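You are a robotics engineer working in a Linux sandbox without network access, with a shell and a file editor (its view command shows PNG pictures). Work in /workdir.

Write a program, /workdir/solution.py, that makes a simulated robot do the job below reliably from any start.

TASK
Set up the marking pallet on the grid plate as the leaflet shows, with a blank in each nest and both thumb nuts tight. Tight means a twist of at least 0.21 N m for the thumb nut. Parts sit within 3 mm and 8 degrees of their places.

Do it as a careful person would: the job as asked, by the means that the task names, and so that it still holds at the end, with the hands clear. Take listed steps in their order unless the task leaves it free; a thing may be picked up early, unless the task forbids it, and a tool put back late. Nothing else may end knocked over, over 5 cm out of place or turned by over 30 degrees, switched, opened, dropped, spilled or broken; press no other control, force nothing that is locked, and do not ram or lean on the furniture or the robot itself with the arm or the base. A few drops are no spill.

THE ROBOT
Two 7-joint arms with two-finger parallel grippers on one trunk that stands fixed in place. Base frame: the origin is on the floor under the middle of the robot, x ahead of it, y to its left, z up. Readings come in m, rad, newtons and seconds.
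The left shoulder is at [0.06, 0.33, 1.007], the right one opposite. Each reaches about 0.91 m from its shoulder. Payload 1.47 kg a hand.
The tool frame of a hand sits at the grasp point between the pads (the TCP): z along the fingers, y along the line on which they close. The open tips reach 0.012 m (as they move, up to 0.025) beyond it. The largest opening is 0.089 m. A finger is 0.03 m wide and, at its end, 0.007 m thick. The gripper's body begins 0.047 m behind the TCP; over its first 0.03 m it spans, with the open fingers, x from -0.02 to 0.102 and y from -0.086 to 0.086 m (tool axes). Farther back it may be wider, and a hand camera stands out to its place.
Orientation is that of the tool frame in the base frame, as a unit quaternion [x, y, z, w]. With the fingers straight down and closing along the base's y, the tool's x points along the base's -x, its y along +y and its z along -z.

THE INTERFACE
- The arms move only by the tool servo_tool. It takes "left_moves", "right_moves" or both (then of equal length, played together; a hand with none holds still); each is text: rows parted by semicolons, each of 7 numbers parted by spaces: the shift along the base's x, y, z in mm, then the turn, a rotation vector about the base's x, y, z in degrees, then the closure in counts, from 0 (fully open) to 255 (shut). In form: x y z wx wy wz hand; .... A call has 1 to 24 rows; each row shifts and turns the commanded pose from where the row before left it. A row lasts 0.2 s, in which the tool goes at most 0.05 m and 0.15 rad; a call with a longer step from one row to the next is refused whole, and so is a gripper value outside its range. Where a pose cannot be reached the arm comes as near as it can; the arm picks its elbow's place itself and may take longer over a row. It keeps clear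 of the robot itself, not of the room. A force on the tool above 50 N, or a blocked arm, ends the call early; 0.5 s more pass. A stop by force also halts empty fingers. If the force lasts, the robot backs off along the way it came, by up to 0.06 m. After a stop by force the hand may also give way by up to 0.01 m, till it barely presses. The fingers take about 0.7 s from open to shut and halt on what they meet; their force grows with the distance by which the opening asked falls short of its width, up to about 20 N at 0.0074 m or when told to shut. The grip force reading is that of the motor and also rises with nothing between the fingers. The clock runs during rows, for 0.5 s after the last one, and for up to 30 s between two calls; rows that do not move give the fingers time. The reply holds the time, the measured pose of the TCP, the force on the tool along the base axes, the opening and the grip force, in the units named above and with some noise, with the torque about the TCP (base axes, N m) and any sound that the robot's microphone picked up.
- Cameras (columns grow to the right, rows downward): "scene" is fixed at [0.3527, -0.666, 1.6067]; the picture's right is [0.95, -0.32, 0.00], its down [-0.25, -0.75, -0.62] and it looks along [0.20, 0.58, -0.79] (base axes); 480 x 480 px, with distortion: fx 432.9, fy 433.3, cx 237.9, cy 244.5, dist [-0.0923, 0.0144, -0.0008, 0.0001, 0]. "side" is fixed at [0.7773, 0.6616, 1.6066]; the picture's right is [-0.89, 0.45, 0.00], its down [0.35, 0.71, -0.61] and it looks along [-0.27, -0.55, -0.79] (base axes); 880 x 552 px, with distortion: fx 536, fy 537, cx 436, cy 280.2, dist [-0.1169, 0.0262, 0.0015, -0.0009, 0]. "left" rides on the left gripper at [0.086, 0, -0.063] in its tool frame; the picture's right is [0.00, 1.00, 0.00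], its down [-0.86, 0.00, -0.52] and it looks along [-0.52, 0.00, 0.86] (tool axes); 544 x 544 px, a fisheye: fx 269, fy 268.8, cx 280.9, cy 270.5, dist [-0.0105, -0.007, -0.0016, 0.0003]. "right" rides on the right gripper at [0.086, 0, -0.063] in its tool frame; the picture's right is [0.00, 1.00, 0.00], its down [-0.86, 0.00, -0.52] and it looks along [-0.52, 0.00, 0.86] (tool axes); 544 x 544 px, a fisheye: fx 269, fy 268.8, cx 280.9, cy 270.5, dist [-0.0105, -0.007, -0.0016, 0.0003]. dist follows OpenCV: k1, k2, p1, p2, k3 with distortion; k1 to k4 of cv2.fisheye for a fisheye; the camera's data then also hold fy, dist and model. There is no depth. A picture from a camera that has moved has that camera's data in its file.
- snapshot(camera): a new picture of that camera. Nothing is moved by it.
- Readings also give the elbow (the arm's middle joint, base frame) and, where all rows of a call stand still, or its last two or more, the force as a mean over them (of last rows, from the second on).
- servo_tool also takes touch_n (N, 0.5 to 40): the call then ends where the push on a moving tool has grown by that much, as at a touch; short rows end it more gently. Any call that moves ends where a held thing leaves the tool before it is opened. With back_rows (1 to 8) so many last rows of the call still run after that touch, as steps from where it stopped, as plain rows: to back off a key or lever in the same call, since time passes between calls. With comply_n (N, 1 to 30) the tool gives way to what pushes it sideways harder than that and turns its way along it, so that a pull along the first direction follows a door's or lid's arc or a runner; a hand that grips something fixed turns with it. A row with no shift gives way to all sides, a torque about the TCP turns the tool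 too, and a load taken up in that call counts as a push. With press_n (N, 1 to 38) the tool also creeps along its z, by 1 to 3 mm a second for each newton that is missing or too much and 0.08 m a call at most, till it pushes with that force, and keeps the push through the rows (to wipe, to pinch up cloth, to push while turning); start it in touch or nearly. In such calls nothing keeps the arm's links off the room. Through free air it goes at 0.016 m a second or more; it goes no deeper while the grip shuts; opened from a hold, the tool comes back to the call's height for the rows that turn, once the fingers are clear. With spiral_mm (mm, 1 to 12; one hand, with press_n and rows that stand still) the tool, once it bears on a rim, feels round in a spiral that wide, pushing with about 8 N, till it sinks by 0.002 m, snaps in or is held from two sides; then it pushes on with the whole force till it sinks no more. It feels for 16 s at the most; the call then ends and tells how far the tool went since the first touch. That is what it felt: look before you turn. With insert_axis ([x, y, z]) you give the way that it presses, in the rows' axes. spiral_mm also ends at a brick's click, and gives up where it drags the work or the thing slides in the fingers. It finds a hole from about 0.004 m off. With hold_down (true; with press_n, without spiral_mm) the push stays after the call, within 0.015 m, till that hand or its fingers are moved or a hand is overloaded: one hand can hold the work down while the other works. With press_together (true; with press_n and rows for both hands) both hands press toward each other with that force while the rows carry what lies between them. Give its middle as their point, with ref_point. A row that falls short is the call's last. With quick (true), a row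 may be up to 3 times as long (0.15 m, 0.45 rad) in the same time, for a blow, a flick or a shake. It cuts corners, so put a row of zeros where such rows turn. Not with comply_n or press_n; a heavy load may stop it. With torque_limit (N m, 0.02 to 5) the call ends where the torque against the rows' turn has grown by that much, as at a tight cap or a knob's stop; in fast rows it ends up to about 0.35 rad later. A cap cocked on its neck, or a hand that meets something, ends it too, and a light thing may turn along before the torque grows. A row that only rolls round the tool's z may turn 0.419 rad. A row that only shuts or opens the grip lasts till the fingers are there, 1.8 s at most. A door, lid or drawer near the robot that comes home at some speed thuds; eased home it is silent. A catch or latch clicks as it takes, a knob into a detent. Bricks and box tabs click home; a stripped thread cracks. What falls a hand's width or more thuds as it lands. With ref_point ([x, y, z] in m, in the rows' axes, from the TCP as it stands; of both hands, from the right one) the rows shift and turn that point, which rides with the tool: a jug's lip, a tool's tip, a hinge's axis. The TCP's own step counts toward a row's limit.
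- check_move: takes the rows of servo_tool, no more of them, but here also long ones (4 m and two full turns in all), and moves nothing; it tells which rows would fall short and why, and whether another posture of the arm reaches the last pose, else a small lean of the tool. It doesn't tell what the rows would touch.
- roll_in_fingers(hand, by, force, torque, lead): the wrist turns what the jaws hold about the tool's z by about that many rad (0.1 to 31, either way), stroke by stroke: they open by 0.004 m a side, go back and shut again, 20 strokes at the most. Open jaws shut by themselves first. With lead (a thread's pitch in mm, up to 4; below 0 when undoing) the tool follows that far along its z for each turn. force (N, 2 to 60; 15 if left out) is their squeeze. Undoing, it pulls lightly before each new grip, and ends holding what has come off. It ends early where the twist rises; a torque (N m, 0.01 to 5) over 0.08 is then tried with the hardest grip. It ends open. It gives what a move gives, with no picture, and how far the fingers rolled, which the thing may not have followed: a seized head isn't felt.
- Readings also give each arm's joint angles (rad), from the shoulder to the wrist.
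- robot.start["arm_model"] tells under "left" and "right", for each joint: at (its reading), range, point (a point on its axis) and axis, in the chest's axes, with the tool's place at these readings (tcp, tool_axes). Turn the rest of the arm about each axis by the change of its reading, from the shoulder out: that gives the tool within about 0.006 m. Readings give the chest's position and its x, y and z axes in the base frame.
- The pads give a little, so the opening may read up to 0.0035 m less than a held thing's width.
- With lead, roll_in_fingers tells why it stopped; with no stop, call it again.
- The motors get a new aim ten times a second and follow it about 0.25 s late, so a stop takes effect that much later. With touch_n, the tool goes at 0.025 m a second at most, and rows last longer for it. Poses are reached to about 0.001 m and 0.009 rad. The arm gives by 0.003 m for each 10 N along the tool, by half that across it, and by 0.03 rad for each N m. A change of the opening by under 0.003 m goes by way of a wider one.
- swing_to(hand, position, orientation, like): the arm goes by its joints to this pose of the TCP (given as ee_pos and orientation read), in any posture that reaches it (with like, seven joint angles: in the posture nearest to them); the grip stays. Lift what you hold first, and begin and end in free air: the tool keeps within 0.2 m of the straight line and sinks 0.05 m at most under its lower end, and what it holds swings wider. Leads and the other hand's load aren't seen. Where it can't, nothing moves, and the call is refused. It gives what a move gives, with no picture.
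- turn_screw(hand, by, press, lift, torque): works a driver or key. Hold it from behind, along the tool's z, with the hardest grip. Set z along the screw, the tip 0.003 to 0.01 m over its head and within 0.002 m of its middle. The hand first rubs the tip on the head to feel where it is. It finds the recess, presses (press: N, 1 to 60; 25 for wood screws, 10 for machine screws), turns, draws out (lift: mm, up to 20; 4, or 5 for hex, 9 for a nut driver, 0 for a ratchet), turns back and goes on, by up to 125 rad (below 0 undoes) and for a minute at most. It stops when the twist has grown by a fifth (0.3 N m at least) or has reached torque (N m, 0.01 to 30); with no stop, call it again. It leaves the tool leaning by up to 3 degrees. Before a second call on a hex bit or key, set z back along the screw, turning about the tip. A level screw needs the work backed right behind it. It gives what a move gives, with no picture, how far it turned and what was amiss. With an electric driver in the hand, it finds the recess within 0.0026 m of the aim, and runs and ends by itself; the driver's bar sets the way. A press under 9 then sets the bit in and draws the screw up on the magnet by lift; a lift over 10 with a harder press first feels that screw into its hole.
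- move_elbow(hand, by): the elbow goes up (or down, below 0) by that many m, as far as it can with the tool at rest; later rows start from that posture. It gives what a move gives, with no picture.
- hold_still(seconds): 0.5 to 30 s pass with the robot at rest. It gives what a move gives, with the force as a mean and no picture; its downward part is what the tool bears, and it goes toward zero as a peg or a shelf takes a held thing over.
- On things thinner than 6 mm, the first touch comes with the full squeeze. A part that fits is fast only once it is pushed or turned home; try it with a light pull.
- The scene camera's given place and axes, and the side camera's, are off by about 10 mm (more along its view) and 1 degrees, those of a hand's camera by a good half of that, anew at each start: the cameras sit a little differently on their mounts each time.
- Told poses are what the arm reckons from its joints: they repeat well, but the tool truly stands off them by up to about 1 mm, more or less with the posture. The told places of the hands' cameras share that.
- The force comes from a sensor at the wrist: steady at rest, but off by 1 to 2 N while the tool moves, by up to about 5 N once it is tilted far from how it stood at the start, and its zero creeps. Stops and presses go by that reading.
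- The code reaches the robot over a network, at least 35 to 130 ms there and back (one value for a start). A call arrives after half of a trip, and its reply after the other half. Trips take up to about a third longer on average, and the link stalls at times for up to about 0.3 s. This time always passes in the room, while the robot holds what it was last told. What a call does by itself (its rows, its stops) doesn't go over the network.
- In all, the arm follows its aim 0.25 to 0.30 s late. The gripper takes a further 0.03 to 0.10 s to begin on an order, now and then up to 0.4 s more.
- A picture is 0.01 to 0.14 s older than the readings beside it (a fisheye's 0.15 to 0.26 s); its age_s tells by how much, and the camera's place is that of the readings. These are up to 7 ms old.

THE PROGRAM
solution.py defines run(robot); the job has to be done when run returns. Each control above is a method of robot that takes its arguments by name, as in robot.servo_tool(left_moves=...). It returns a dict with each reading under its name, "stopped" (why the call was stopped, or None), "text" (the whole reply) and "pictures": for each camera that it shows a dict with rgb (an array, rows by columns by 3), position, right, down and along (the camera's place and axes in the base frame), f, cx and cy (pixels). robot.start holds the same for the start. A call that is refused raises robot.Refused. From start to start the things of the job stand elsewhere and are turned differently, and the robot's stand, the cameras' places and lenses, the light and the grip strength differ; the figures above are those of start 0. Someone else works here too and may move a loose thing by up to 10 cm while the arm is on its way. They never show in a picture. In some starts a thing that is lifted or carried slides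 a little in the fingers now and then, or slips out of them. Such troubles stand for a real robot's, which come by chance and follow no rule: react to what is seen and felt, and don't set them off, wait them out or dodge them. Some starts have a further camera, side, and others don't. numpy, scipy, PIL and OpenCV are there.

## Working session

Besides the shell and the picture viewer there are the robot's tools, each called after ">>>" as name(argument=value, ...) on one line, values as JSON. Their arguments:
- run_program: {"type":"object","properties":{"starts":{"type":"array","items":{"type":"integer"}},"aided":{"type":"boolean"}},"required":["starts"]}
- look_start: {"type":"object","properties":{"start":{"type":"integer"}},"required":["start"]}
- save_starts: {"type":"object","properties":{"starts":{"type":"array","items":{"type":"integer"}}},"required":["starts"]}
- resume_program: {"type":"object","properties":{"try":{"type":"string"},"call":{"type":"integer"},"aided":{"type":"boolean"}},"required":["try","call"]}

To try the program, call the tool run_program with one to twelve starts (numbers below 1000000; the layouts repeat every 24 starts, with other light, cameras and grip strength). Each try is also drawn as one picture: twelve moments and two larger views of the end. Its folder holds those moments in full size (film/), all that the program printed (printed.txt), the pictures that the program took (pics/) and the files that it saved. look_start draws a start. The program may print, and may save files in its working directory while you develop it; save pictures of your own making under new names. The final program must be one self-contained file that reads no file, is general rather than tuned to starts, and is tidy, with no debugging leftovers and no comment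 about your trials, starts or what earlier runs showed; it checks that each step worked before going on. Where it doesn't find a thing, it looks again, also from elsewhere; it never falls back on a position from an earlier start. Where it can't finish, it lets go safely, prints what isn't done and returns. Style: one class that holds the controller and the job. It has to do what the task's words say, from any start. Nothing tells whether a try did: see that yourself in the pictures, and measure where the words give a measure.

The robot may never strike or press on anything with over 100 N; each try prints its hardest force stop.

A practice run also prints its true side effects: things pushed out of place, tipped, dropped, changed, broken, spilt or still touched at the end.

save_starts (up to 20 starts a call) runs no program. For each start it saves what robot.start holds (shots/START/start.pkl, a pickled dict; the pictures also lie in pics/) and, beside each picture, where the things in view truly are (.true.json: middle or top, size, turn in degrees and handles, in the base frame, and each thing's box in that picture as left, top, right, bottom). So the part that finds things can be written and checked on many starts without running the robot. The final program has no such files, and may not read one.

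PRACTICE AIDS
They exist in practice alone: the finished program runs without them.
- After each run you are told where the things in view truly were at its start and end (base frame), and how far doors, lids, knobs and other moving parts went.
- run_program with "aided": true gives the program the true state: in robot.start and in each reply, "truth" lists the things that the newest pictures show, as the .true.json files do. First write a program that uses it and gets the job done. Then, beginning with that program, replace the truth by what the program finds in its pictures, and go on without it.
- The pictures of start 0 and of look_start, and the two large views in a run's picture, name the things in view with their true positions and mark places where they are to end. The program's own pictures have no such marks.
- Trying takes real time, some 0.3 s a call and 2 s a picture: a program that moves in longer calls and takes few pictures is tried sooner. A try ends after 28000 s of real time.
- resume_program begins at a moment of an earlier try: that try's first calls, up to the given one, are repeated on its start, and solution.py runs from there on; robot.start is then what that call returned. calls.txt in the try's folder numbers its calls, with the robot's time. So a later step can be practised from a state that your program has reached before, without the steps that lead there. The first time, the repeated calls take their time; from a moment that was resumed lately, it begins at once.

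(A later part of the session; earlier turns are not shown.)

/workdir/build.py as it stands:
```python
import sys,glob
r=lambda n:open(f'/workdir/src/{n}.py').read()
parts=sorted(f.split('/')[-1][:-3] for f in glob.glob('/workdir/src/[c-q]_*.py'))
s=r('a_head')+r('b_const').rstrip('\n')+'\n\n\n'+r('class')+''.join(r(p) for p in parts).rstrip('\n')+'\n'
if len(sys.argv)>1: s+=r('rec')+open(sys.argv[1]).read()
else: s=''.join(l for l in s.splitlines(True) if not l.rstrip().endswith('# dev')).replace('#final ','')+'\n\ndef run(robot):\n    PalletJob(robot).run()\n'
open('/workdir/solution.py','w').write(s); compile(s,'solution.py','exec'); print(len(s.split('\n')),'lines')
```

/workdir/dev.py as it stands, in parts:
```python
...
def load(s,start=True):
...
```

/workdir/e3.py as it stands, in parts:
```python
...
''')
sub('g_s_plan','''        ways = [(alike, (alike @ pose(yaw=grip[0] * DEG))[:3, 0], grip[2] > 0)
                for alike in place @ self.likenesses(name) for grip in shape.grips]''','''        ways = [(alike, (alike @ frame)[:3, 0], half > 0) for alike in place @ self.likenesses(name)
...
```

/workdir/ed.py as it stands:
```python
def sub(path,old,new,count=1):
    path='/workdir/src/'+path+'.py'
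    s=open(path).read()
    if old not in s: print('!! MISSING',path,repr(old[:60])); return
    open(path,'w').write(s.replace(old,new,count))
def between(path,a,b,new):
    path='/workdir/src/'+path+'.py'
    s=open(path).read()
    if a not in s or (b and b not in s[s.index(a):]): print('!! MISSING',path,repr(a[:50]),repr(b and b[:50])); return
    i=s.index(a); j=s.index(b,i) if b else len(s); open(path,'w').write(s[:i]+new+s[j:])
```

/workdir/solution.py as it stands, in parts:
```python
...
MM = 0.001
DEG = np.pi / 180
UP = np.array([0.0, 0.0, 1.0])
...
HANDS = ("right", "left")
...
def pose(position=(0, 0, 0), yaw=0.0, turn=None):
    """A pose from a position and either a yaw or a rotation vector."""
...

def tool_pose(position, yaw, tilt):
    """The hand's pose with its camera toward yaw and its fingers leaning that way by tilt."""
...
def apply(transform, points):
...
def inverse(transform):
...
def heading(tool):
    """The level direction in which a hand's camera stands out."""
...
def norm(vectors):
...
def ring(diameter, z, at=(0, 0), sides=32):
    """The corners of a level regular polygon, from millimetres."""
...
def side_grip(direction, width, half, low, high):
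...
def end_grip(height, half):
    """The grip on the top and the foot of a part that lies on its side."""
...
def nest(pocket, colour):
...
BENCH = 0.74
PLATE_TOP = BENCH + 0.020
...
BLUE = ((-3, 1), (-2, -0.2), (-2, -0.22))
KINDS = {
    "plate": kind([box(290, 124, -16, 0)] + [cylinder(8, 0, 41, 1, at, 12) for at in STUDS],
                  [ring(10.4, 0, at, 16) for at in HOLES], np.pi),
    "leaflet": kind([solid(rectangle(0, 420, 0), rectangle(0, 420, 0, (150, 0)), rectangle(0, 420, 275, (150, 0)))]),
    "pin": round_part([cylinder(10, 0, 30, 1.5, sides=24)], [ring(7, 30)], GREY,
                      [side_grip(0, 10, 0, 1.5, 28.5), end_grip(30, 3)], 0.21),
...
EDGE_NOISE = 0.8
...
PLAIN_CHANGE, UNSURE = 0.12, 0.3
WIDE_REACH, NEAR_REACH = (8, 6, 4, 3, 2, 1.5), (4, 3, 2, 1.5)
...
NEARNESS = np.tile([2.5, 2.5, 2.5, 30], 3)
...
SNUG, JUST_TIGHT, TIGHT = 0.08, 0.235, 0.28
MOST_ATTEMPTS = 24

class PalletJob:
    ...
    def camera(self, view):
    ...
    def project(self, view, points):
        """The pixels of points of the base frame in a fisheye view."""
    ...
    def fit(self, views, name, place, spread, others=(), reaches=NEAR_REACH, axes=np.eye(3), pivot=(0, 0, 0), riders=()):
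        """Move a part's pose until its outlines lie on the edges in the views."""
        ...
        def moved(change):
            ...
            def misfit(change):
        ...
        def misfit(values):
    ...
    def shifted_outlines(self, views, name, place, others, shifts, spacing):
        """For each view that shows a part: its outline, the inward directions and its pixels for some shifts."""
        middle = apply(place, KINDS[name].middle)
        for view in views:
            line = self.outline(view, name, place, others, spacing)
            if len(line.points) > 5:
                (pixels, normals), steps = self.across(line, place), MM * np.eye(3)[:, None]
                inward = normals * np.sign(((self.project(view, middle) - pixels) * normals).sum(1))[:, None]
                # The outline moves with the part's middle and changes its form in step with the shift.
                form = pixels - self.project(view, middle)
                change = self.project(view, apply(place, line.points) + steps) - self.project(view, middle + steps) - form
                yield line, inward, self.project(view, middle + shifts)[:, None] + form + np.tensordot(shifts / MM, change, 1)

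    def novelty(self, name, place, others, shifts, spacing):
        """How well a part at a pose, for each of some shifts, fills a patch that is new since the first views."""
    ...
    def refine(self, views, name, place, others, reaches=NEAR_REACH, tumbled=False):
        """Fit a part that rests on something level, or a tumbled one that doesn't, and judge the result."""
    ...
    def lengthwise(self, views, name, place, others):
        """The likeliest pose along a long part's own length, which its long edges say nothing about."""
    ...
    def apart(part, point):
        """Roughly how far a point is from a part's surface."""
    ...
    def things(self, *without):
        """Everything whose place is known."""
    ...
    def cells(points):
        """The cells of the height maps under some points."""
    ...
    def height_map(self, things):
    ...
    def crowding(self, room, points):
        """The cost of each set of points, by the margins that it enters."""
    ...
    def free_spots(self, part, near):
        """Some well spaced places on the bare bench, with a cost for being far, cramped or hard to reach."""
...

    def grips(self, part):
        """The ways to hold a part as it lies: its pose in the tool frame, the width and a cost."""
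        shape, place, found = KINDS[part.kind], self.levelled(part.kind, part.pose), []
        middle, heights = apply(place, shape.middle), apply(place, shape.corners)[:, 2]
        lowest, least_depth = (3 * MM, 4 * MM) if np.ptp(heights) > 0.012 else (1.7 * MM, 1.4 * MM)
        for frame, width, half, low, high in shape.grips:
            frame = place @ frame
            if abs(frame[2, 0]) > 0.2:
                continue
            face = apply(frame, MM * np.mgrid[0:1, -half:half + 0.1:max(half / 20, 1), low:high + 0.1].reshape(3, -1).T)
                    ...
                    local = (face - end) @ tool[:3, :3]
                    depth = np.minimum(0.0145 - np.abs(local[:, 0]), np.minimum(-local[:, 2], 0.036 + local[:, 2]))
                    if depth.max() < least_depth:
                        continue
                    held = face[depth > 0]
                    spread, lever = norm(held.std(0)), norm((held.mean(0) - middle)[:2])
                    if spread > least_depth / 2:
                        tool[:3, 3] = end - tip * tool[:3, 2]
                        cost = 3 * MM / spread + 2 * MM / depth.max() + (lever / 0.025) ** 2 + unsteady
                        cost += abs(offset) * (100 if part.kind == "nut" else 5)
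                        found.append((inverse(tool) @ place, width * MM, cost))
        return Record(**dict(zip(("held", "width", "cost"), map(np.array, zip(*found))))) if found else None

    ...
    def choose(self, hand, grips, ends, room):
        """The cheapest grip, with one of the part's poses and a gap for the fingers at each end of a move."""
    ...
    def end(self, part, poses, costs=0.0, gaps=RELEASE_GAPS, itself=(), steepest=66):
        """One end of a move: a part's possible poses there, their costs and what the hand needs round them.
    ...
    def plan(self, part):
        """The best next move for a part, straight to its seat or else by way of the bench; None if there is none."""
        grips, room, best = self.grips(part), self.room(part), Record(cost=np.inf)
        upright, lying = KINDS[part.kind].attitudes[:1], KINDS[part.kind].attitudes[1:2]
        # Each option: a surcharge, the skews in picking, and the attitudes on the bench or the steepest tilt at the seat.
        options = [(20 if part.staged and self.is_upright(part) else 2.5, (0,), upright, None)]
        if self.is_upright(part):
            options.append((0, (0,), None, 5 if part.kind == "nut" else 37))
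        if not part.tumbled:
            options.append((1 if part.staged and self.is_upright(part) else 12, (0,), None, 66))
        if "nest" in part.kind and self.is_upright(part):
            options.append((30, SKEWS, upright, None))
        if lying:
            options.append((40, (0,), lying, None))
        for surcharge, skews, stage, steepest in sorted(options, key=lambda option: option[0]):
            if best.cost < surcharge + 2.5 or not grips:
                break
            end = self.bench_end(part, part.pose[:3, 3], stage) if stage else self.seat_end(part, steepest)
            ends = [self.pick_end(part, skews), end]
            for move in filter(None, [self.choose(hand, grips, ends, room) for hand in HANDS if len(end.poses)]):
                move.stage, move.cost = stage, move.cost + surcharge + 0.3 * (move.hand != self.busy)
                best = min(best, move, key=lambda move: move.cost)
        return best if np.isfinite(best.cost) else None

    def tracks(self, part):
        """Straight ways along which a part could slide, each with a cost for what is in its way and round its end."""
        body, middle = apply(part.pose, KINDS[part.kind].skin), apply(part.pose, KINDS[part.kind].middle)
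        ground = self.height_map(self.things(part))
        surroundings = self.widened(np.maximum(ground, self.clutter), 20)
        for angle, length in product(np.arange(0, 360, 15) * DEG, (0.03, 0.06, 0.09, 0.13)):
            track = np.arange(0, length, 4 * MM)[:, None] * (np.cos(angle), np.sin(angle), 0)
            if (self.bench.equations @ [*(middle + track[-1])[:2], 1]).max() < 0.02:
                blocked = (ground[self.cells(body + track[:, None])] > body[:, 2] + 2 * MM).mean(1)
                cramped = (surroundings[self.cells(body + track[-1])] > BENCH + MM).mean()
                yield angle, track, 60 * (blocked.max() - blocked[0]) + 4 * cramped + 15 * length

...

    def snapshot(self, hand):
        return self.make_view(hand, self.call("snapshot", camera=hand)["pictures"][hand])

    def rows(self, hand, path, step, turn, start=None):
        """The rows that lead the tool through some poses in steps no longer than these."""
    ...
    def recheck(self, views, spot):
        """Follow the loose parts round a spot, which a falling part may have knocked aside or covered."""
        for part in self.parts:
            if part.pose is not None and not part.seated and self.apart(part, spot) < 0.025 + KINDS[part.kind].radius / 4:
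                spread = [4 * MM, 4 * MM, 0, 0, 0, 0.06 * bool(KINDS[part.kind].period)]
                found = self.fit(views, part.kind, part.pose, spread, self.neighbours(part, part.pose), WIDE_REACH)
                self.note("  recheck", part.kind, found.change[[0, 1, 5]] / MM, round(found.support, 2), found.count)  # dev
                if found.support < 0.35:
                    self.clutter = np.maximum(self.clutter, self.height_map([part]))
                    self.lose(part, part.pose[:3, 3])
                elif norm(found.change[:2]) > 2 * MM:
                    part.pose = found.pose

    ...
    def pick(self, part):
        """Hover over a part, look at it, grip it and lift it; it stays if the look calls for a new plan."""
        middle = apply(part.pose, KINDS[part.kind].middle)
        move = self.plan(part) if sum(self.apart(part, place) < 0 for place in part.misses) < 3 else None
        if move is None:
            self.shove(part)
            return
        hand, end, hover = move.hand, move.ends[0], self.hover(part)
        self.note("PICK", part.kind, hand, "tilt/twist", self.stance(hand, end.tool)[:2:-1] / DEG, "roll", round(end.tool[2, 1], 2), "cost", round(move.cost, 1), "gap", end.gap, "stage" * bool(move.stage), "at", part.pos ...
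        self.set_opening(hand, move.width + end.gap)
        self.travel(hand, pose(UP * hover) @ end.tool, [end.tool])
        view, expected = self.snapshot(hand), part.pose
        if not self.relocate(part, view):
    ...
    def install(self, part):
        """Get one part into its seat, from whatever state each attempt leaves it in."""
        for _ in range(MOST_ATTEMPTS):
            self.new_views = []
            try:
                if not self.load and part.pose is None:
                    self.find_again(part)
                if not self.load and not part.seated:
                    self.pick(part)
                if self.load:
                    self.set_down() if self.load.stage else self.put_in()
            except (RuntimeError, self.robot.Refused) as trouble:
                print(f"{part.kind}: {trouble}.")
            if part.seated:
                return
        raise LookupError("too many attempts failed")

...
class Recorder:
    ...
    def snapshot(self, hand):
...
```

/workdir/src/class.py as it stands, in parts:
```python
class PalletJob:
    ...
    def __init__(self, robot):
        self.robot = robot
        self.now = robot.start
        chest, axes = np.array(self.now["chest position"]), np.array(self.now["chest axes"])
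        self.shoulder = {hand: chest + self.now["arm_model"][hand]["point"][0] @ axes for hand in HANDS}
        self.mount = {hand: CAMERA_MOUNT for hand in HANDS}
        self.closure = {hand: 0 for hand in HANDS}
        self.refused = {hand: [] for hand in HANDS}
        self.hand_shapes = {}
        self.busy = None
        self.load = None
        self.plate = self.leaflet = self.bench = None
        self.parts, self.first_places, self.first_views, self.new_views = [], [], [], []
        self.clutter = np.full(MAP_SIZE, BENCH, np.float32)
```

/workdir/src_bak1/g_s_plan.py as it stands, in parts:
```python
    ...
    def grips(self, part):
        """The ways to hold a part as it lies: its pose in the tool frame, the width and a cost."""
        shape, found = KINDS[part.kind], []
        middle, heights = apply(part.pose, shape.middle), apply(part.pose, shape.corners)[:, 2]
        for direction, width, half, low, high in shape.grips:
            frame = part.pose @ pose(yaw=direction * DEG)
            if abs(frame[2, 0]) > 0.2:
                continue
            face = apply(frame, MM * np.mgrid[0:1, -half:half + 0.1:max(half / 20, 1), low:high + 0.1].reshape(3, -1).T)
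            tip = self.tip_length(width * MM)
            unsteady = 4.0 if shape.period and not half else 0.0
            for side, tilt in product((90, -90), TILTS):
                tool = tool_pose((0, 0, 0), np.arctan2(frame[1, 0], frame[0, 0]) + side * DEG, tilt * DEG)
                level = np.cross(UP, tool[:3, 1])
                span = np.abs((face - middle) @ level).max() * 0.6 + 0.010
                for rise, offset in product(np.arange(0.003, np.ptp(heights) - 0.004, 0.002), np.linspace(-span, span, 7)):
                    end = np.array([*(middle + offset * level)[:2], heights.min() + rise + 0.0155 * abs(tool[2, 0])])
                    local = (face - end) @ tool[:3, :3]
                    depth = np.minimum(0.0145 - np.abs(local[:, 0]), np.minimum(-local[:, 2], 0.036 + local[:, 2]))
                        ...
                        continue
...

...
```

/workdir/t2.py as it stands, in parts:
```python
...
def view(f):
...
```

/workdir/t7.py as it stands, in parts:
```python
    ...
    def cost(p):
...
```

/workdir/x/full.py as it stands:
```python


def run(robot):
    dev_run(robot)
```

View /workdir/v/a.png

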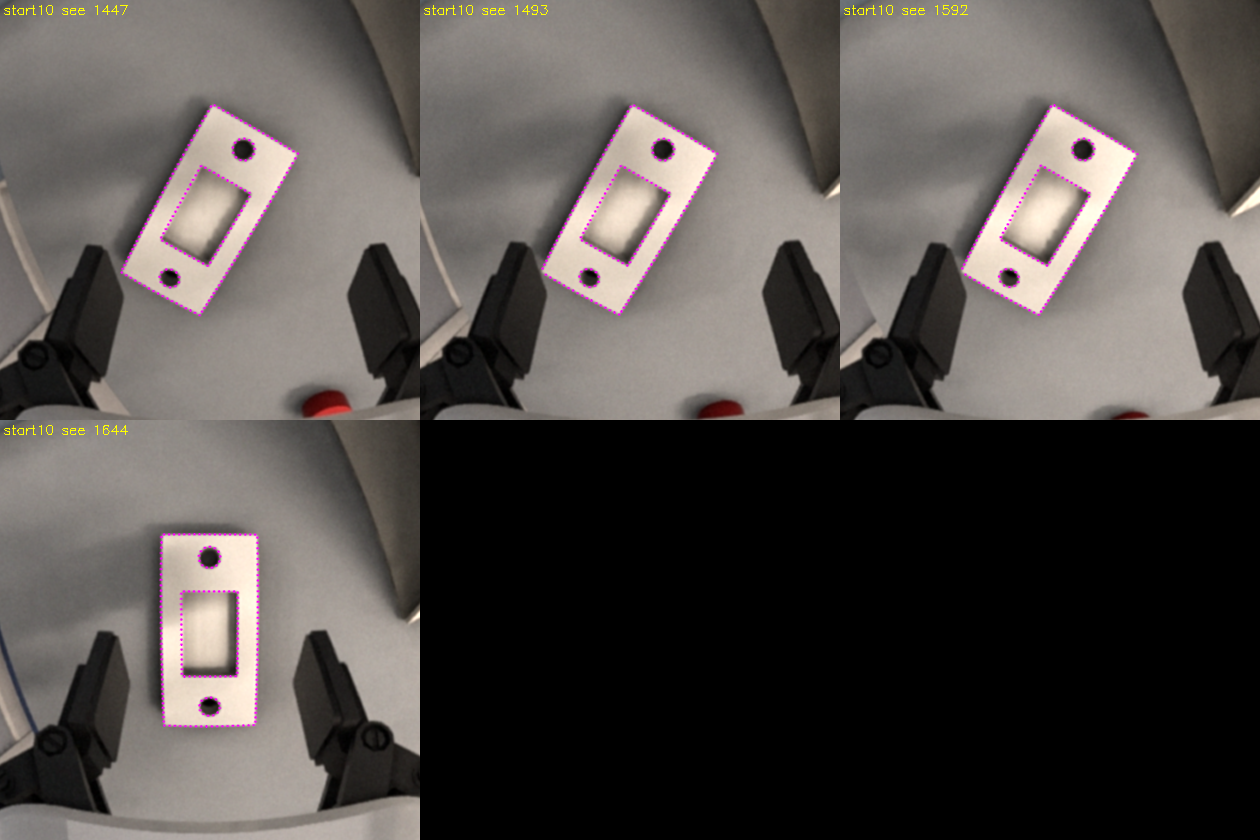

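```bash
cd /workdir; cp -r src src_bak4; cat > e1.py <<'E'
from ed import *
sub('g_s_plan','''    def grips(self, part):
        """The ways to hold a part as it lies: its pose in the tool frame, the width and a cost."""''','''    def grips(self, part, leeway=0.025):
        """The ways to hold a part as it lies, best within leeway of its middle: its pose in the tool, width, cost."""''')
sub('g_s_plan','(lever / 0.025) ** 2','(lever / leeway) ** 2')
sub('g_s_plan','''            for move in filter(None, [self.choose(hand, grips, ends, room) for hand in HANDS if len(end.poses)]):''','''            holds = self.grips(part, 0.008) if any(skews) else grips
            for move in filter(None, [self.choose(hand, holds, ends, room) for hand in HANDS if len(end.poses)]):''')
sub('g_s_plan','''                yield angle, track, 60 * (blocked.max() - blocked[0]) + 4 * cramped + 15 * length''','''                remote = [max(min(norm((point - shoulder)[:2]) for shoulder in self.shoulder.values()), 0.65)
                          for point in (middle, middle + track[-1])]
                yield angle, track, (60 * (blocked.max() - blocked[0]) + 4 * cramped + 15 * length
                                     + 200 * max(remote[1] - remote[0], -0.02) + 4)''')
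sub('g_s_plan','"""Straight ways along which a part could slide, each with a cost for what is in its way and round its end."""','"""Straight ways along which a part could slide, with a cost for what is in the way and for where they end."""')
sub('j_work','''        move = self.plan(part) if sum(self.apart(part, place) < 0 for place in part.misses) < 3 else None
        if move is None:''','''        move = None
        if sum(self.apart(part, place) < 0 for place in part.misses) < 3:
            move = self.plan(part) or self.plan_on_top(part)
        if move is None:''')
sub('g_s_plan','''    def tracks(self, part):''','''    def plan_on_top(self, part):
        """A move for a part that seems sunk into what it lies on, taking it to rest on top of that."""
        middle, body = apply(part.pose, KINDS[part.kind].middle), apply(part.pose, KINDS[part.kind].corners)
        sunk = self.height_map(self.things(part))[self.cells(middle)] - body[:, 2].min()
        if not MM < sunk < 8 * MM:
            return None
        part.pose = pose(UP * sunk) @ part.pose
        return self.plan(part)

    def tracks(self, part):''')
sub('l_job','''        for _ in range(MOST_ATTEMPTS):
            self.new_views = []''','''        self.deadline = self.now["time_s"] + PATIENCE
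        for _ in range(MOST_ATTEMPTS):
            self.new_views = []''')
sub('h_motion','''    def snapshot(self, hand):
''','''    def snapshot(self, hand):
        if self.now["time_s"] > self.deadline:
            raise LookupError("it takes too long")
''')
sub('class','''        self.load = None
''','''        self.load = None
        self.deadline = np.inf
''')
sub('b_const','MOST_ATTEMPTS = 24','''# How many attempts and how many seconds one part may take.
MOST_ATTEMPTS, PATIENCE = 24, 1300''')
E
python e1.py; python build.py; awk 'length>120' solution.py | wc -l; awk 'length>120 {print FILENAME":"FNR": "$0}' src/[a-l]*.py src/class.py | grep -v "# dev$"; python -m pyflakes solution.py 2>&1 | head; for c in $(grep -oE "^[A-Z_]+(, [A-Z_]+)* =" solution.py | tr -d '=,' ); do n=$(grep -ow "$c" solution.py | wc -l); [ $n -lt 2 ] && echo unused $c; done; for f in $(grep -oE "def [a-z_]+" solution.py | cut -c5-); do n=$(grep -ow "$f" solution.py | wc -l); [ $n -lt 2 ] && echo unused $f; done; nproc
```

```text
1882 lines
29
src/b_const.py:64:     "spacer": round_part([cylinder(20, 0, 27.5)], [ring(9, 27.5)], BLUE, [side_grip(0, 20, 0, 0, 27), end_grip(27.5, 7)]),
src/c_vision.py:81:             run = np.concatenate([[0], np.cumsum(norm(np.diff(apply(to_camera, closed) / norm(closed - eye)[:, None], axis=0)))])
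src/c_vision.py:97:         members = [Record(kind=name, pose=place)] + [Record(kind=rider.kind, pose=place @ rider.seat) for rider in riders]
src/c_vision.py:136:     def fit(self, views, name, place, spread, others=(), reaches=NEAR_REACH, axes=np.eye(3), pivot=(0, 0, 0), riders=()):
src/c_vision.py:161:             slopes = np.column_stack([(misfit(change + 1e-6 * np.eye(6)[i]) - error) / 1e-6 for i in free]) * spread[free]
src/e_plate.py:26:         fits = [self.fit([view], "plate", guess @ pose((0.025 * columns, 0, 0)), [0.01] * 3 + [0.03] * 3, reaches=WIDE_REACH)
src/e_plate.py:42:             errors = [values[:12] / np.tile([0.006, 0.006, 0.012] + [0.015] * 3, 2), (values[14:15] - PLATE_TOP) / (0.3 * MM)]
src/f_search.py:138:                 change = self.project(view, apply(place, line.points) + steps) - self.project(view, middle + steps) - form
src/f_search.py:139:                 yield line, inward, self.project(view, middle + shifts)[:, None] + form + np.tensordot(shifts / MM, change, 1)
src/f_search.py:167:             total *= np.interp(self.novelty(name, place, others, shifts, spacing), (0, UNSURE, 2 * UNSURE), (0.4, 1, 1.5))
src/f_search.py:181:         unknown_height = len(views) > 1 and max(self.clutter[self.cells(corners)].max(), corners[:, 2].min()) > BENCH + MM
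src/f_search.py:185:             place = self.fit(views, name, self.lengthwise(views, name, place, others), spread, others, pivot=shape.middle).pose
src/f_search.py:202:         flip, sight = pose(UP * KINDS[name].height, turn=(np.pi, 0, 0)), apply(inverse(place), self.camera(views[0])[:3, 3])
src/f_search.py:250:             parts = [self.refine(chosen, name, place, near, tumbled=tumbled) for merit, place, tumbled in best if merit > 0.08]
src/f_search.py:268:                 self.parts.append(Record(kind=name, pose=guess.pose, tumbled=guess.tumbled, trail=[], misses=[], seated=False,
src/f_search.py:281:         border += [(up * slope + (0, side * 0.21, 0), (0, -side, 0)) for side in (-1, 1) for up in np.linspace(0.02, 0.2, 7)]
src/g_room.py:78:         space = np.minimum(4 * MM * ndimage.distance_transform_edt(bare).ravel(), inside + 0.02) - KINDS[part.kind].radius
src/g_s_plan.py:37:             possible &= norm(tools[..., :3, :].reshape(*tools.shape[:-2], 12) * NEARNESS - refused[:3].ravel() * NEARNESS) > 1
src/g_s_plan.py:72:                 offsets = (np.abs((face - middle) @ level).max() * 0.6 + 0.010) * np.linspace(-1, 1, 7 if lowest > 2 * MM else 25)
src/g_s_plan.py:101:                 extra[possible] = self.crowding(room, tips @ tools[:, :3, :3].transpose(0, 2, 1) + tools[:, None, :3, 3])
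src/g_s_plan.py:158:         for (spot, cost), attitude, flip, yaw in product(self.free_spots(part, near), attitudes, flips, range(0, 360, 30)):
src/g_s_plan.py:162:                 tool = tool_pose(apply(place, shape.middle) + 0.024 * UP, np.arctan2(-place[1, 2], -place[0, 2]), 58 * DEG)
src/g_s_plan.py:183:         # Each option: a surcharge, the skews in picking, and the attitudes on the bench or the steepest tilt at the seat.
src/i_survey.py:22:         self.first_places = [(Record(kind=part.kind, pose=part.pose), part) for part in self.things(self.plate, self.leaflet)]
src/i_survey.py:71:         found = max((self.refine([view], part.kind, part.pose, others, reaches) for reaches in (WIDE_REACH, NEAR_REACH)),
src/i_survey.py:160:             if guess.merit > 0.7 * shape.merit and all(self.apart(other, middle) > 2 * MM for other in others[1:] + distinct):
src/i_survey.py:176:             if part.pose is not None and not part.seated and self.apart(part, spot) < 0.025 + KINDS[part.kind].radius / 4:
src/j_work.py:99:         found = self.fit([view], part.kind, place, [2 * MM, MM, 0, 0, 0.015, 0.01 * bool(shape.period)], (), WIDE_REACH[1:],
src/j_work.py:120:                 found = self.fit([view], nest.kind, goal @ inverse(seat) @ nest.seat, [0.5 * MM, 0.5 * MM, 0, 0, 0, 0.01],
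python3.13: No module named pyflakes
unused __init__
2
```

```bash
cd /workdir; cat src/c_vision.py src/e_plate.py
```

```text
    # ------------------------------------------------------------------ pictures and outlines

    def make_view(self, hand, picture):
        """A hand camera's picture together with the tool's pose at that moment."""
        tool = pose(self.now[hand + "_ee_pos"])
        axes = np.column_stack([picture[name] for name in ("right", "down", "along")])
        tool[:3, :3] = Rotation.from_matrix(axes @ CAMERA_MOUNT[:3, :3].T).as_matrix()
        image = pack(cv2.GaussianBlur(picture["rgb"] / np.float32(64), (0, 0), 0.6))
        return Record(hand=hand, tool=tool, image=image, tints=None, grain=None, news=None,
                      opening=self.now[hand + "_opening"],
                      focal=np.array([picture["f"], picture["fy"]]), dist=picture["dist"],
                      centre=np.array([picture["cx"], picture["cy"]]))

    def camera(self, view):
        return view.tool @ self.mount[view.hand]

    def project(self, view, points):
        """The pixels of points of the base frame in a fisheye view."""
        seen = apply(inverse(self.camera(view)), points)
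        radius = np.hypot(seen[..., 0], seen[..., 1]) + 1e-9
        angle = np.arctan2(radius, seen[..., 2])
        bent = angle * np.polyval([*view.dist[::-1], 1.0], np.minimum(angle, 1.3) ** 2)
        return seen[..., :2] * (bent / radius)[..., None] * view.focal + view.centre

    @staticmethod
    def sample(image, pixels):
        count = pixels.size // 2
        rows = np.zeros((count // 256 + 1, 256, 2), np.float32)
        rows.reshape(-1, 2)[:count] = pixels.reshape(-1, 2)
        values = cv2.remap(image, rows, None, cv2.INTER_LINEAR).reshape(-1, *image.shape[2:])
        return unpack(values[:count]).reshape(pixels.shape[:-1] + image.shape[2:])

    def in_frame(self, view, points):
        pixels = self.project(view, points)
        inside = (pixels > 8).all(-1) & (pixels < np.array(view.image.shape[1::-1]) - 9).all(-1)
        return inside & (norm(pixels - view.centre) < IMAGE_CIRCLE)

    @staticmethod
    def hidden(eye, points, body, margin=0.0):
        """Which of the points a convex body hides from the eye, all in the body's frame."""
        normals, offsets = body.planes[:, :3], body.planes[:, 3]
        at_eye = normals @ eye + offsets - margin * np.hypot(normals[:, 0], normals[:, 1])
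        rays = points - eye
        rate = rays @ normals.T
        crossing = -at_eye / np.where(np.abs(rate) < 1e-12, 1e-12, rate)
        enter = np.where(rate <= -1e-12, crossing, 0.0).max(1)
        leave = np.where(rate > -1e-12, crossing, np.inf).min(1)
        return enter < np.minimum(leave, 1 - 1.5 * MM / norm(rays))

    def visible(self, view, points, others=()):
        """Which of the points are in the picture, not behind the hand or one of the others."""
        eye = self.camera(view)[:3, 3]
        seen = self.in_frame(view, points)
        rays = (points - eye) / norm(points - eye)[:, None]
        blockers = [(view.tool, self.hand_shape(view.opening).solids)]
        for place, bodies in blockers + [(part.pose, KINDS[part.kind].solids) for part in others]:
            back = inverse(place)
            for body in bodies:
                toward = apply(place, body.middle) - eye
                near = seen & (np.abs(rays @ toward) ** 2 > toward @ toward - (body.radius + 3 * MM) ** 2)
                if near.any():
                    seen[near] = ~self.hidden(apply(back, eye), apply(back, points[near]), body, 1.2 * MM)
        return seen

    def outline(self, view, name, place, others=(), spacing=2.0):
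        """Visible points on a part's silhouette and marks, with their tangents, in its frame."""
        shape = KINDS[name]
        to_camera = inverse(self.camera(view)) @ place
        eye = inverse(to_camera)[:3, 3]
        toward = np.linalg.svd([shape.middle - eye])[2][::-1]
        toward[2] *= np.sign(toward[2] @ (shape.middle - eye))
        loops = []
        for body in shape.solids:
            rays = (body.corners - eye) @ toward.T
            flat = (rays[:, :2] / np.maximum(rays[:, 2:], MM)).astype(np.float32)
            loops.append(body.corners[cv2.convexHull(flat, returnPoints=False)[:, 0]])
        loops += [mark for mark in shape.marks if eye[2] > mark[0, 2] + 0.2 * norm(eye)]
        points, tangents, numbers = [], [], []
        for number, corners in enumerate(loops):
            closed = np.vstack([corners, corners[:1]])
            run = np.concatenate([[0], np.cumsum(norm(np.diff(apply(to_camera, closed) / norm(closed - eye)[:, None], axis=0)))])
            count = max(8, int(run[-1] * view.focal[0] / spacing))
            stations = (np.arange(count) + 0.5) * run[-1] / count
            on_loop = np.column_stack([np.interp(stations, run, closed[:, axis]) for axis in range(3)])
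            along = np.roll(on_loop, -1, 0) - np.roll(on_loop, 1, 0)
            points.append(on_loop)
            tangents.append(along / norm(along)[:, None])
            numbers.append(np.full(count, number))
        points, tangents, numbers = np.vstack(points), np.vstack(tangents), np.concatenate(numbers)
        seen = self.visible(view, apply(place, points), others)
        for number, body in enumerate(shape.solids):
            seen &= (numbers == number) | ~self.hidden(eye, points, body)
        return Record(view=view, points=points[seen], tangents=tangents[seen], loops=numbers[seen], share=seen.mean())

    def outlines(self, view, name, place, others, riders):
        """The outlines of a part and of the parts seated on it, all in the frame of the first."""
        members = [Record(kind=name, pose=place)] + [Record(kind=rider.kind, pose=place @ rider.seat) for rider in riders]
        for member in members:
            line = self.outline(view, member.kind, member.pose, [*others, *(m for m in members if m is not member)])
            seat = inverse(place) @ member.pose
            line.points, line.tangents = apply(seat, line.points), line.tangents @ seat[:3, :3].T
            if len(line.points) > 7:
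                yield line

    def across(self, line, place):
        """An outline's pixels and the directions across it in the picture."""
        pixels = self.project(line.view, apply(place, line.points))
        ahead = self.project(line.view, apply(place, line.points + 1e-4 * line.tangents)) - pixels
        return pixels, ahead[:, ::-1] * (1, -1) / (norm(ahead)[:, None] + 1e-12)

    def contrast(self, line, pixels, normals, offsets):
        """The relative contrast across an outline at these offsets, evened out along it."""
        profiles = self.sample(line.view.image, pixels[:, None] + offsets[:, None] * normals[:, None])
        joined = (norm(np.diff(pixels, axis=0)) < 5) & (np.diff(line.loops) == 0)
        for _ in range(3):
            flow = np.diff(profiles, axis=0) * joined[:, None, None] / 3
            profiles[:-1] += flow
            profiles[1:] -= flow
        slope = norm(np.gradient(profiles, offsets, axis=1)) / np.sqrt(3)
        return slope / (profiles.mean((1, 2))[:, None] + 0.19)

    def find_edges(self, line, place, reach):
        """For each point of an outline: the likeliest edge's pixel, its direction and weight."""
        pixels, normals = self.across(line, place)
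        offsets = np.arange(-np.ceil(reach) - 1.5, np.ceil(reach) + 1.6, 0.5)
        strength = self.contrast(line, pixels, normals, offsets)
        inner = strength[:, 1:-1]
        peaks = (inner >= strength[:, :-2]) & (inner > strength[:, 2:])
        merit = peaks * np.sqrt(inner) * np.exp(-0.5 * (offsets[1:-1] / reach) ** 2)
        rows, best = np.arange(len(pixels)), merit.argmax(1) + 1
        before, peak, after = (strength[rows, best + step] for step in (-1, 0, 1))
        shift = offsets[best] + 0.25 * np.clip((before - after) / np.minimum(before - 2 * peak + after, -1e-9), -1, 1)
        weight = (merit.max(1) > 0) * peak ** 2 / (peak ** 2 + FAINT_EDGE ** 2)
        return pixels + shift[:, None] * normals, normals, weight, shift

    def fit(self, views, name, place, spread, others=(), reaches=NEAR_REACH, axes=np.eye(3), pivot=(0, 0, 0), riders=()):
        """Move a part's pose until its outlines lie on the edges in the views."""
        spread = np.array(spread, float)
        free = np.flatnonzero(spread)
        frame = pose(apply(place, pivot))
        frame[:3, :3] = axes
        start = inverse(frame) @ place

        def moved(change):
            return frame @ pose(change[:3], turn=change[3:]) @ start

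        change, support, count, information = np.zeros(6), 0.0, 0, np.eye(len(free))
        for reach in reaches:
            lines = [line for view in views for line in self.outlines(view, name, moved(change), others, riders)]
            if not lines:
                break
            edges = [self.find_edges(line, moved(change), reach) for line in lines]
            weight = np.concatenate([edge[2] for edge in edges])

            def misfit(change):
                trial = moved(change)
                return np.concatenate([((self.project(line.view, apply(trial, line.points)) - edge[0]) * edge[1]).sum(1)
                                       for line, edge in zip(lines, edges)])

            error = misfit(change)
            slopes = np.column_stack([(misfit(change + 1e-6 * np.eye(6)[i]) - error) / 1e-6 for i in free]) * spread[free]
            step = np.zeros(len(free))
            for _ in range(6):
                trust = weight / (1 + ((error + slopes @ step) / (0.35 * reach)) ** 2) ** 2 / EDGE_NOISE ** 2
                information = slopes.T @ (trust[:, None] * slopes) + np.eye(len(free))
                step = -np.linalg.solve(information, slopes.T @ (trust * error) + change[free] / spread[free])
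            change[free] += step * spread[free]
            support, count = np.mean(weight * np.exp(-0.5 * ((error + slopes @ step) / 0.8) ** 2)), len(error)
        doubt = np.zeros(6)
        doubt[free] = np.sqrt(np.diag(np.linalg.inv(information))) * spread[free]
        return Record(pose=moved(change), change=change, doubt=doubt, support=support, count=count)

    # ------------------------------------------------------------------ the plate and the cameras

    def spot_plate(self, view):
        """The bare plate's pose from the grid of dark holes in one view, or None."""
        eye, ticks = self.camera(view)[:3, 3], np.arange(-0.4, 0.4, MM)
        x, y = np.meshgrid(eye[0] + ticks, eye[1] + ticks)
        grey = self.sample(view.image, self.project(view, np.dstack([x, y, np.full(x.shape, PLATE_TOP)]))).mean(2)
        around = cv2.morphologyEx(grey, cv2.MORPH_CLOSE, cv2.getStructuringElement(cv2.MORPH_ELLIPSE, (19, 19)))
        _, _, sizes, middles = cv2.connectedComponentsWithStats((grey < 0.6 * around).astype(np.uint8))
        round_spots = (sizes[:, 4] > 30) & (sizes[:, 2:4].max(1) < 18) & (sizes[:, 4] > 0.5 * sizes[:, 2:4].max(1) ** 2)
        holes = (middles[round_spots] * MM + ticks[0]) @ (1, 1j)
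        grid = MM * np.array(HOLES) @ (1, 1j)
        best, best_count = None, FEWEST_HOLES - 1
        for first, second in np.argwhere(np.triu(np.abs(np.abs(holes[:, None] - holes) - 0.077) < 0.015)):
            unit = (holes[second] - holes[first]) / 0.075
            local = (holes - holes[first]) / unit
            local = local[np.hypot(wrap(local.real, 0.025), wrap(local.imag, 0.04)) < 3.5 * MM]
            if len(local) > best_count:
                counts = (np.abs(local[:, None] + grid[:, None, None] - grid).min(2) < 3.5 * MM).sum(1)
                if counts.max() > best_count:
                    best, best_count = (holes[first] - grid[counts.argmax()] * unit, unit), counts.max()
        if best is None:
            return None
        middle, unit = best
        guess = pose(eye + np.array([middle.real, middle.imag, PLATE_TOP - eye[2]]) / abs(unit), np.angle(unit))
        fits = [self.fit([view], "plate", guess @ pose((0.025 * columns, 0, 0)), [0.01] * 3 + [0.03] * 3, reaches=WIDE_REACH)
                for columns in ((0,) if best_count > 28 else (-1, 0, 1))]
        best = max(fits, key=lambda fit: fit.support)
        return best if best.support > 0.6 else None

    def calibrate(self, sightings):
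        """Correct the cameras' mounts so that all sightings agree on one level plate."""
        corners = rectangle(250, 80, 0)

        def poses(values):
            mounts = {hand: CAMERA_MOUNT @ pose(values[6 * i:6 * i + 3], turn=values[6 * i + 3:6 * i + 6])
                      for i, hand in enumerate(HANDS)}
            return mounts, pose(values[12:15], values[15])

        def misfit(values):
            mounts, plate = poses(values)
            errors = [values[:12] / np.tile([0.006, 0.006, 0.012] + [0.015] * 3, 2), (values[14:15] - PLATE_TOP) / (0.3 * MM)]
            for view, in_camera in sightings:
                seen = view.tool @ mounts[view.hand] @ in_camera
                half_turns = np.round((yaw_of(seen) - yaw_of(plate)) / np.pi)
                error = apply(seen, corners) - apply(plate @ pose(yaw=np.pi * half_turns), corners)
                error /= 0.4 * MM * max(1.0, norm(in_camera[:3, 3]) / 0.18) ** 2
                errors += [error.mean(0), (error - error.mean(0)).ravel()]
            return np.concatenate(errors)

        view, in_camera = min(sightings, key=lambda sighting: norm(sighting[1][:3, 3]))
        first = self.camera(view) @ in_camera
        result = least_squares(misfit, [0] * 12 + [*first[:3, 3], yaw_of(first)], x_scale=MM, loss="cauchy", f_scale=3)
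        self.mount, plate = poses(result.x)
        return plate

    def stripe_evidence(self, views, plate):
        """Above 0 if the yellow stripe is on the plate's front, below 0 if it is on its back."""
        evidence = 0.0
        for sign in (1, -1):
            points = apply(plate, [(x, -0.0635 * sign, -0.008) for x in np.linspace(-0.05, 0.05, 21)])
            for view in views:
                seen = self.visible(view, points, [Record(kind="plate", pose=plate)])
                if seen.sum() > 5:
                    pixels = self.project(view, points[seen])
                    height = norm(self.project(view, points[seen] + 0.008 * UP) - pixels).mean()
                    yellow = np.median(self.sample(self.tints(view), pixels) @ (0, 0.5, 1))
                    evidence += sign * np.clip(height - 1.5, 0, 4) * np.clip((yellow - 0.3) / 0.25, -1, 1)
        return evidence
```

```bash
cd /workdir; cat > e2.py <<'E'
from ed import *
sub('b_const','''[ring(9, 27.5)], BLUE, [side_grip(0, 20, 0, 0, 27), end_grip(27.5, 7)]),''','''[ring(9, 27.5)], BLUE,
                         [side_grip(0, 20, 0, 0, 27), end_grip(27.5, 7)]),''')
sub('c_vision','''            run = np.concatenate([[0], np.cumsum(norm(np.diff(apply(to_camera, closed) / norm(closed - eye)[:, None], axis=0)))])''','''            directions = apply(to_camera, closed) / norm(closed - eye)[:, None]
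            run = np.concatenate([[0], np.cumsum(norm(np.diff(directions, axis=0)))])''')
sub('c_vision','''        members = [Record(kind=name, pose=place)] + [Record(kind=rider.kind, pose=place @ rider.seat) for rider in riders]''','''        members = [Record(kind=name, pose=place)]
        members += [Record(kind=rider.kind, pose=place @ rider.seat) for rider in riders]''')
sub('c_vision','''axes=np.eye(3), pivot=(0, 0, 0), riders=()):''','''axes=np.eye(3), pivot=(0, 0, 0),
            riders=()):''')
sub('c_vision','''            slopes = np.column_stack([(misfit(change + 1e-6 * np.eye(6)[i]) - error) / 1e-6 for i in free]) * spread[free]''','''            slopes = np.column_stack([(misfit(change + 1e-6 * np.eye(6)[i]) - error) / 1e-6 * spread[i] for i in free])''')
sub('c_vision','''        change, support, count, information = np.zeros(6), 0.0, 0, np.eye(len(free))''','''        change, support, count = np.zeros(6), 0.0, 0''')
sub('c_vision','''        doubt = np.zeros(6)
        doubt[free] = np.sqrt(np.diag(np.linalg.inv(information))) * spread[free]
        return Record(pose=moved(change), change=change, doubt=doubt, support=support, count=count)''','''        return Record(pose=moved(change), change=change, support=support, count=count)  # dev
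        #final return Record(pose=moved(change), change=change, support=support)''')
sub('c_vision','''        change, support, count = np.zeros(6), 0.0, 0''','''        count = 0  # dev
        change, support = np.zeros(6), 0.0''')
sub('c_vision','''            support, count = np.mean(weight * np.exp(-0.5 * ((error + slopes @ step) / 0.8) ** 2)), len(error)''','''            support = np.mean(weight * np.exp(-0.5 * ((error + slopes @ step) / EDGE_NOISE) ** 2))
            count = len(error)  # dev''')
sub('c_vision','''        """Move a part's pose until its outlines lie on the edges in the views."""''','''        """Move a part's pose until its outlines lie on the edges in the views.

        spread tells how far it may shift along and turn about some axes through its pivot.
        """''')
sub('e_plate','''        fits = [self.fit([view], "plate", guess @ pose((0.025 * columns, 0, 0)), [0.01] * 3 + [0.03] * 3, reaches=WIDE_REACH)''','''        spread = [0.01] * 3 + [0.03] * 3
        fits = [self.fit([view], "plate", guess @ pose((0.025 * columns, 0, 0)), spread, reaches=WIDE_REACH)''')
sub('e_plate','''2), (values[14:15] - PLATE_TOP) / (0.3 * MM)]''','''2),
                      (values[14:15] - PLATE_TOP) / (0.3 * MM)]''')
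sub('f_search','''                form = pixels - self.project(view, middle)
                change = self.project(view, apply(place, line.points) + steps) - self.project(view, middle + steps) - form
                yield line, inward, self.project(view, middle + shifts)[:, None] + form + np.tensordot(shifts / MM, change, 1)''','''                form = pixels - self.project(view, middle)
                stepped = self.project(view, apply(place, line.points) + steps) - self.project(view, middle + steps)
                forms = form + np.tensordot(shifts / MM, stepped - form, 1)
                yield line, inward, self.project(view, middle + shifts)[:, None] + forms''')
sub('f_search','''            total *= np.interp(self.novelty(name, place, others, shifts, spacing), (0, UNSURE, 2 * UNSURE), (0.4, 1, 1.5))''','''            novelty = self.novelty(name, place, others, shifts, spacing)
            total *= np.interp(novelty, (0, UNSURE, 2 * UNSURE), (0.4, 1, 1.5))''')
sub('f_search','''        unknown_height = len(views) > 1 and max(self.clutter[self.cells(corners)].max(), corners[:, 2].min()) > BENCH + MM
''','''        raised = max(self.clutter[self.cells(corners)].max(), corners[:, 2].min()) > BENCH + MM
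        unknown_height = raised and len(views) > 1
''')
sub('f_search','''            place = self.fit(views, name, self.lengthwise(views, name, place, others), spread, others, pivot=shape.middle).pose''','''            place = self.lengthwise(views, name, place, others)
            place = self.fit(views, name, place, spread, others, pivot=shape.middle).pose''')
sub('f_search','''        flip, sight = pose(UP * KINDS[name].height, turn=(np.pi, 0, 0)), apply(inverse(place), self.camera(views[0])[:3, 3])''','''        flip = pose(UP * KINDS[name].height, turn=(np.pi, 0, 0))
        sight = apply(inverse(place), self.camera(views[0])[:3, 3])''')
sub('f_search','''tumbled=tumbled) for merit, place, tumbled in best if merit > 0.08]''','''tumbled=tumbled)
                     for merit, place, tumbled in best if merit > 0.08]''')
sub('f_search','''trail=[], misses=[], seated=False,
                                         handled=False,''','''trail=[], misses=[],
                                         seated=False, handled=False,''')
sub('f_search','''(0, -side, 0)) for side in (-1, 1) for up in np.linspace(0.02, 0.2, 7)]''','''(0, -side, 0))
                   for side in (-1, 1) for up in np.linspace(0.02, 0.2, 7)]''')
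sub('g_room','''        space = np.minimum(4 * MM * ndimage.distance_transform_edt(bare).ravel(), inside + 0.02) - KINDS[part.kind].radius''','''        clearance = 4 * MM * ndimage.distance_transform_edt(bare).ravel()
        space = np.minimum(clearance, inside + 0.02) - KINDS[part.kind].radius''')
sub('g_s_plan','''            possible &= norm(tools[..., :3, :].reshape(*tools.shape[:-2], 12) * NEARNESS - refused[:3].ravel() * NEARNESS) > 1''','''            possible &= norm((tools - refused)[..., :3, :].reshape(*tools.shape[:-2], 12) * NEARNESS) > 1''')
sub('g_s_plan','''                offsets = (np.abs((face - middle) @ level).max() * 0.6 + 0.010) * np.linspace(-1, 1, 7 if lowest > 2 * MM else 25)''','''                span = np.abs((face - middle) @ level).max() * 0.6 + 0.010
                offsets = np.linspace(-span, span, 7 if lowest > 2 * MM else 25)''')
sub('g_s_plan','''                extra[possible] = self.crowding(room, tips @ tools[:, :3, :3].transpose(0, 2, 1) + tools[:, None, :3, 3])''','''                points = tips @ tools[:, :3, :3].transpose(0, 2, 1) + tools[:, None, :3, 3]
                extra[possible] = self.crowding(room, points)''')
sub('g_s_plan','''        for (spot, cost), attitude, flip, yaw in product(self.free_spots(part, near), attitudes, flips, range(0, 360, 30)):''','''        spots = self.free_spots(part, near)
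        for (spot, cost), attitude, flip, yaw in product(spots, attitudes, flips, range(0, 360, 30)):''')
sub('g_s_plan','''                tool = tool_pose(apply(place, shape.middle) + 0.024 * UP, np.arctan2(-place[1, 2], -place[0, 2]), 58 * DEG)''','''                axis = np.arctan2(-place[1, 2], -place[0, 2])
                tool = tool_pose(apply(place, shape.middle) + 0.024 * UP, axis, 58 * DEG)''')
sub('g_s_plan','''        # Each option: a surcharge, the skews in picking, and the attitudes on the bench or the steepest tilt at the seat.''','''        # Each option: a surcharge, the skews in picking, the attitudes on the bench, the steepest tilt at the seat.''')
sub('i_survey','''        self.first_places = [(Record(kind=part.kind, pose=part.pose), part) for part in self.things(self.plate, self.leaflet)]''','''        self.first_places = [(Record(kind=part.kind, pose=part.pose), part)
                             for part in self.things(self.plate, self.leaflet)]''')
sub('i_survey','''        found = max((self.refine([view], part.kind, part.pose, others, reaches) for reaches in (WIDE_REACH, NEAR_REACH)),
                    key=lambda found: found.merit)''','''        fits = [self.refine([view], part.kind, part.pose, others, reaches) for reaches in (WIDE_REACH, NEAR_REACH)]
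        found = max(fits, key=lambda fit: fit.merit)''')
sub('i_survey','''            if guess.merit > 0.7 * shape.merit and all(self.apart(other, middle) > 2 * MM for other in others[1:] + distinct):''','''            clear = all(self.apart(other, middle) > 2 * MM for other in others[1:] + distinct)
            if clear and guess.merit > 0.7 * shape.merit:''')
sub('i_survey','''        for part in self.parts:
            if part.pose is not None and not part.seated and self.apart(part, spot) < 0.025 + KINDS[part.kind].radius / 4:''','''        for part in self.things(self.plate, self.leaflet):
            if not part.seated and self.apart(part, spot) < 0.025 + KINDS[part.kind].radius / 4:''')
sub('j_work','''        found = self.fit([view], part.kind, place, [2 * MM, MM, 0, 0, 0.015, 0.01 * bool(shape.period)], (), WIDE_REACH[1:],
                         pose(yaw=heading(view.tool))[:3, :3], inverse(load.held)[:3, 3])''','''        spread = [2 * MM, MM, 0, 0, 0.015, 0.01 * bool(shape.period)]
        found = self.fit([view], part.kind, place, spread, reaches=WIDE_REACH[1:],
                         axes=pose(yaw=heading(view.tool))[:3, :3], pivot=inverse(load.held)[:3, 3])''')
sub('j_work','''                found = self.fit([view], nest.kind, goal @ inverse(seat) @ nest.seat, [0.5 * MM, 0.5 * MM, 0, 0, 0, 0.01],
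                                 self.things(self.plate, nest) + [carried], NEAR_REACH[1:])''','''                place, others = goal @ inverse(seat) @ nest.seat, self.things(self.plate, nest) + [carried]
                found = self.fit([view], nest.kind, place, [0.5 * MM, 0.5 * MM, 0, 0, 0, 0.01], others, NEAR_REACH[1:])''')
E
python e2.py; grep -n "doubt\b" src/*.py; python build.py; awk 'length>120' solution.py; python build.py x/full.py; python - <<'E'
import re,subprocess
E
python t33.py 2>&1 | tail -8
```

```text
1904 lines
1986 lines
022_start4_1166 hexagon nest 19 ('left', 6.4, np.float64(0.05), [[17.0, 0.0, -0.32, 0.024, 0.9], [-12.0, 0.0, -0.0, 0.007, 1.0]]) 1
      shove left 9.8 [14.99 20.  ] [750.74 145.   790.6 ] 1
022_start6_730 round blank 38 ('left', 8.0, np.float64(0.036000000000000004), [[-88.0, 25.0, -0.26, 0.024, 0.8], [9.0, -10.0, -0.0, 0.007, 1.0]]) 2
      shove left 6.4 [53.23  0.  ] [572.86 109.84 800.76] 1
022_start9_1536 mask 0 ('right', 1.1, np.float64(0.044), [[59.0, 0.0, 0.0, 0.016, 1.0], [64.0, 0.0, 0.0, 0.007, 1.0]]) 0
      shove right 5.7 [4.15 0.  ] [570.61 -82.58 766.76] 2
022_start9_807 round nest 180 ('left', 50.8, np.float64(0.05), [[3.0, 55.0, -0.0, 0.024, -1.0], [55.0, -35.0, -0.0, 0.007, 0.0]]) 1
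      shove left 6.8 [-74.95   0.  ] [591.45 187.11 766.76] 1
```

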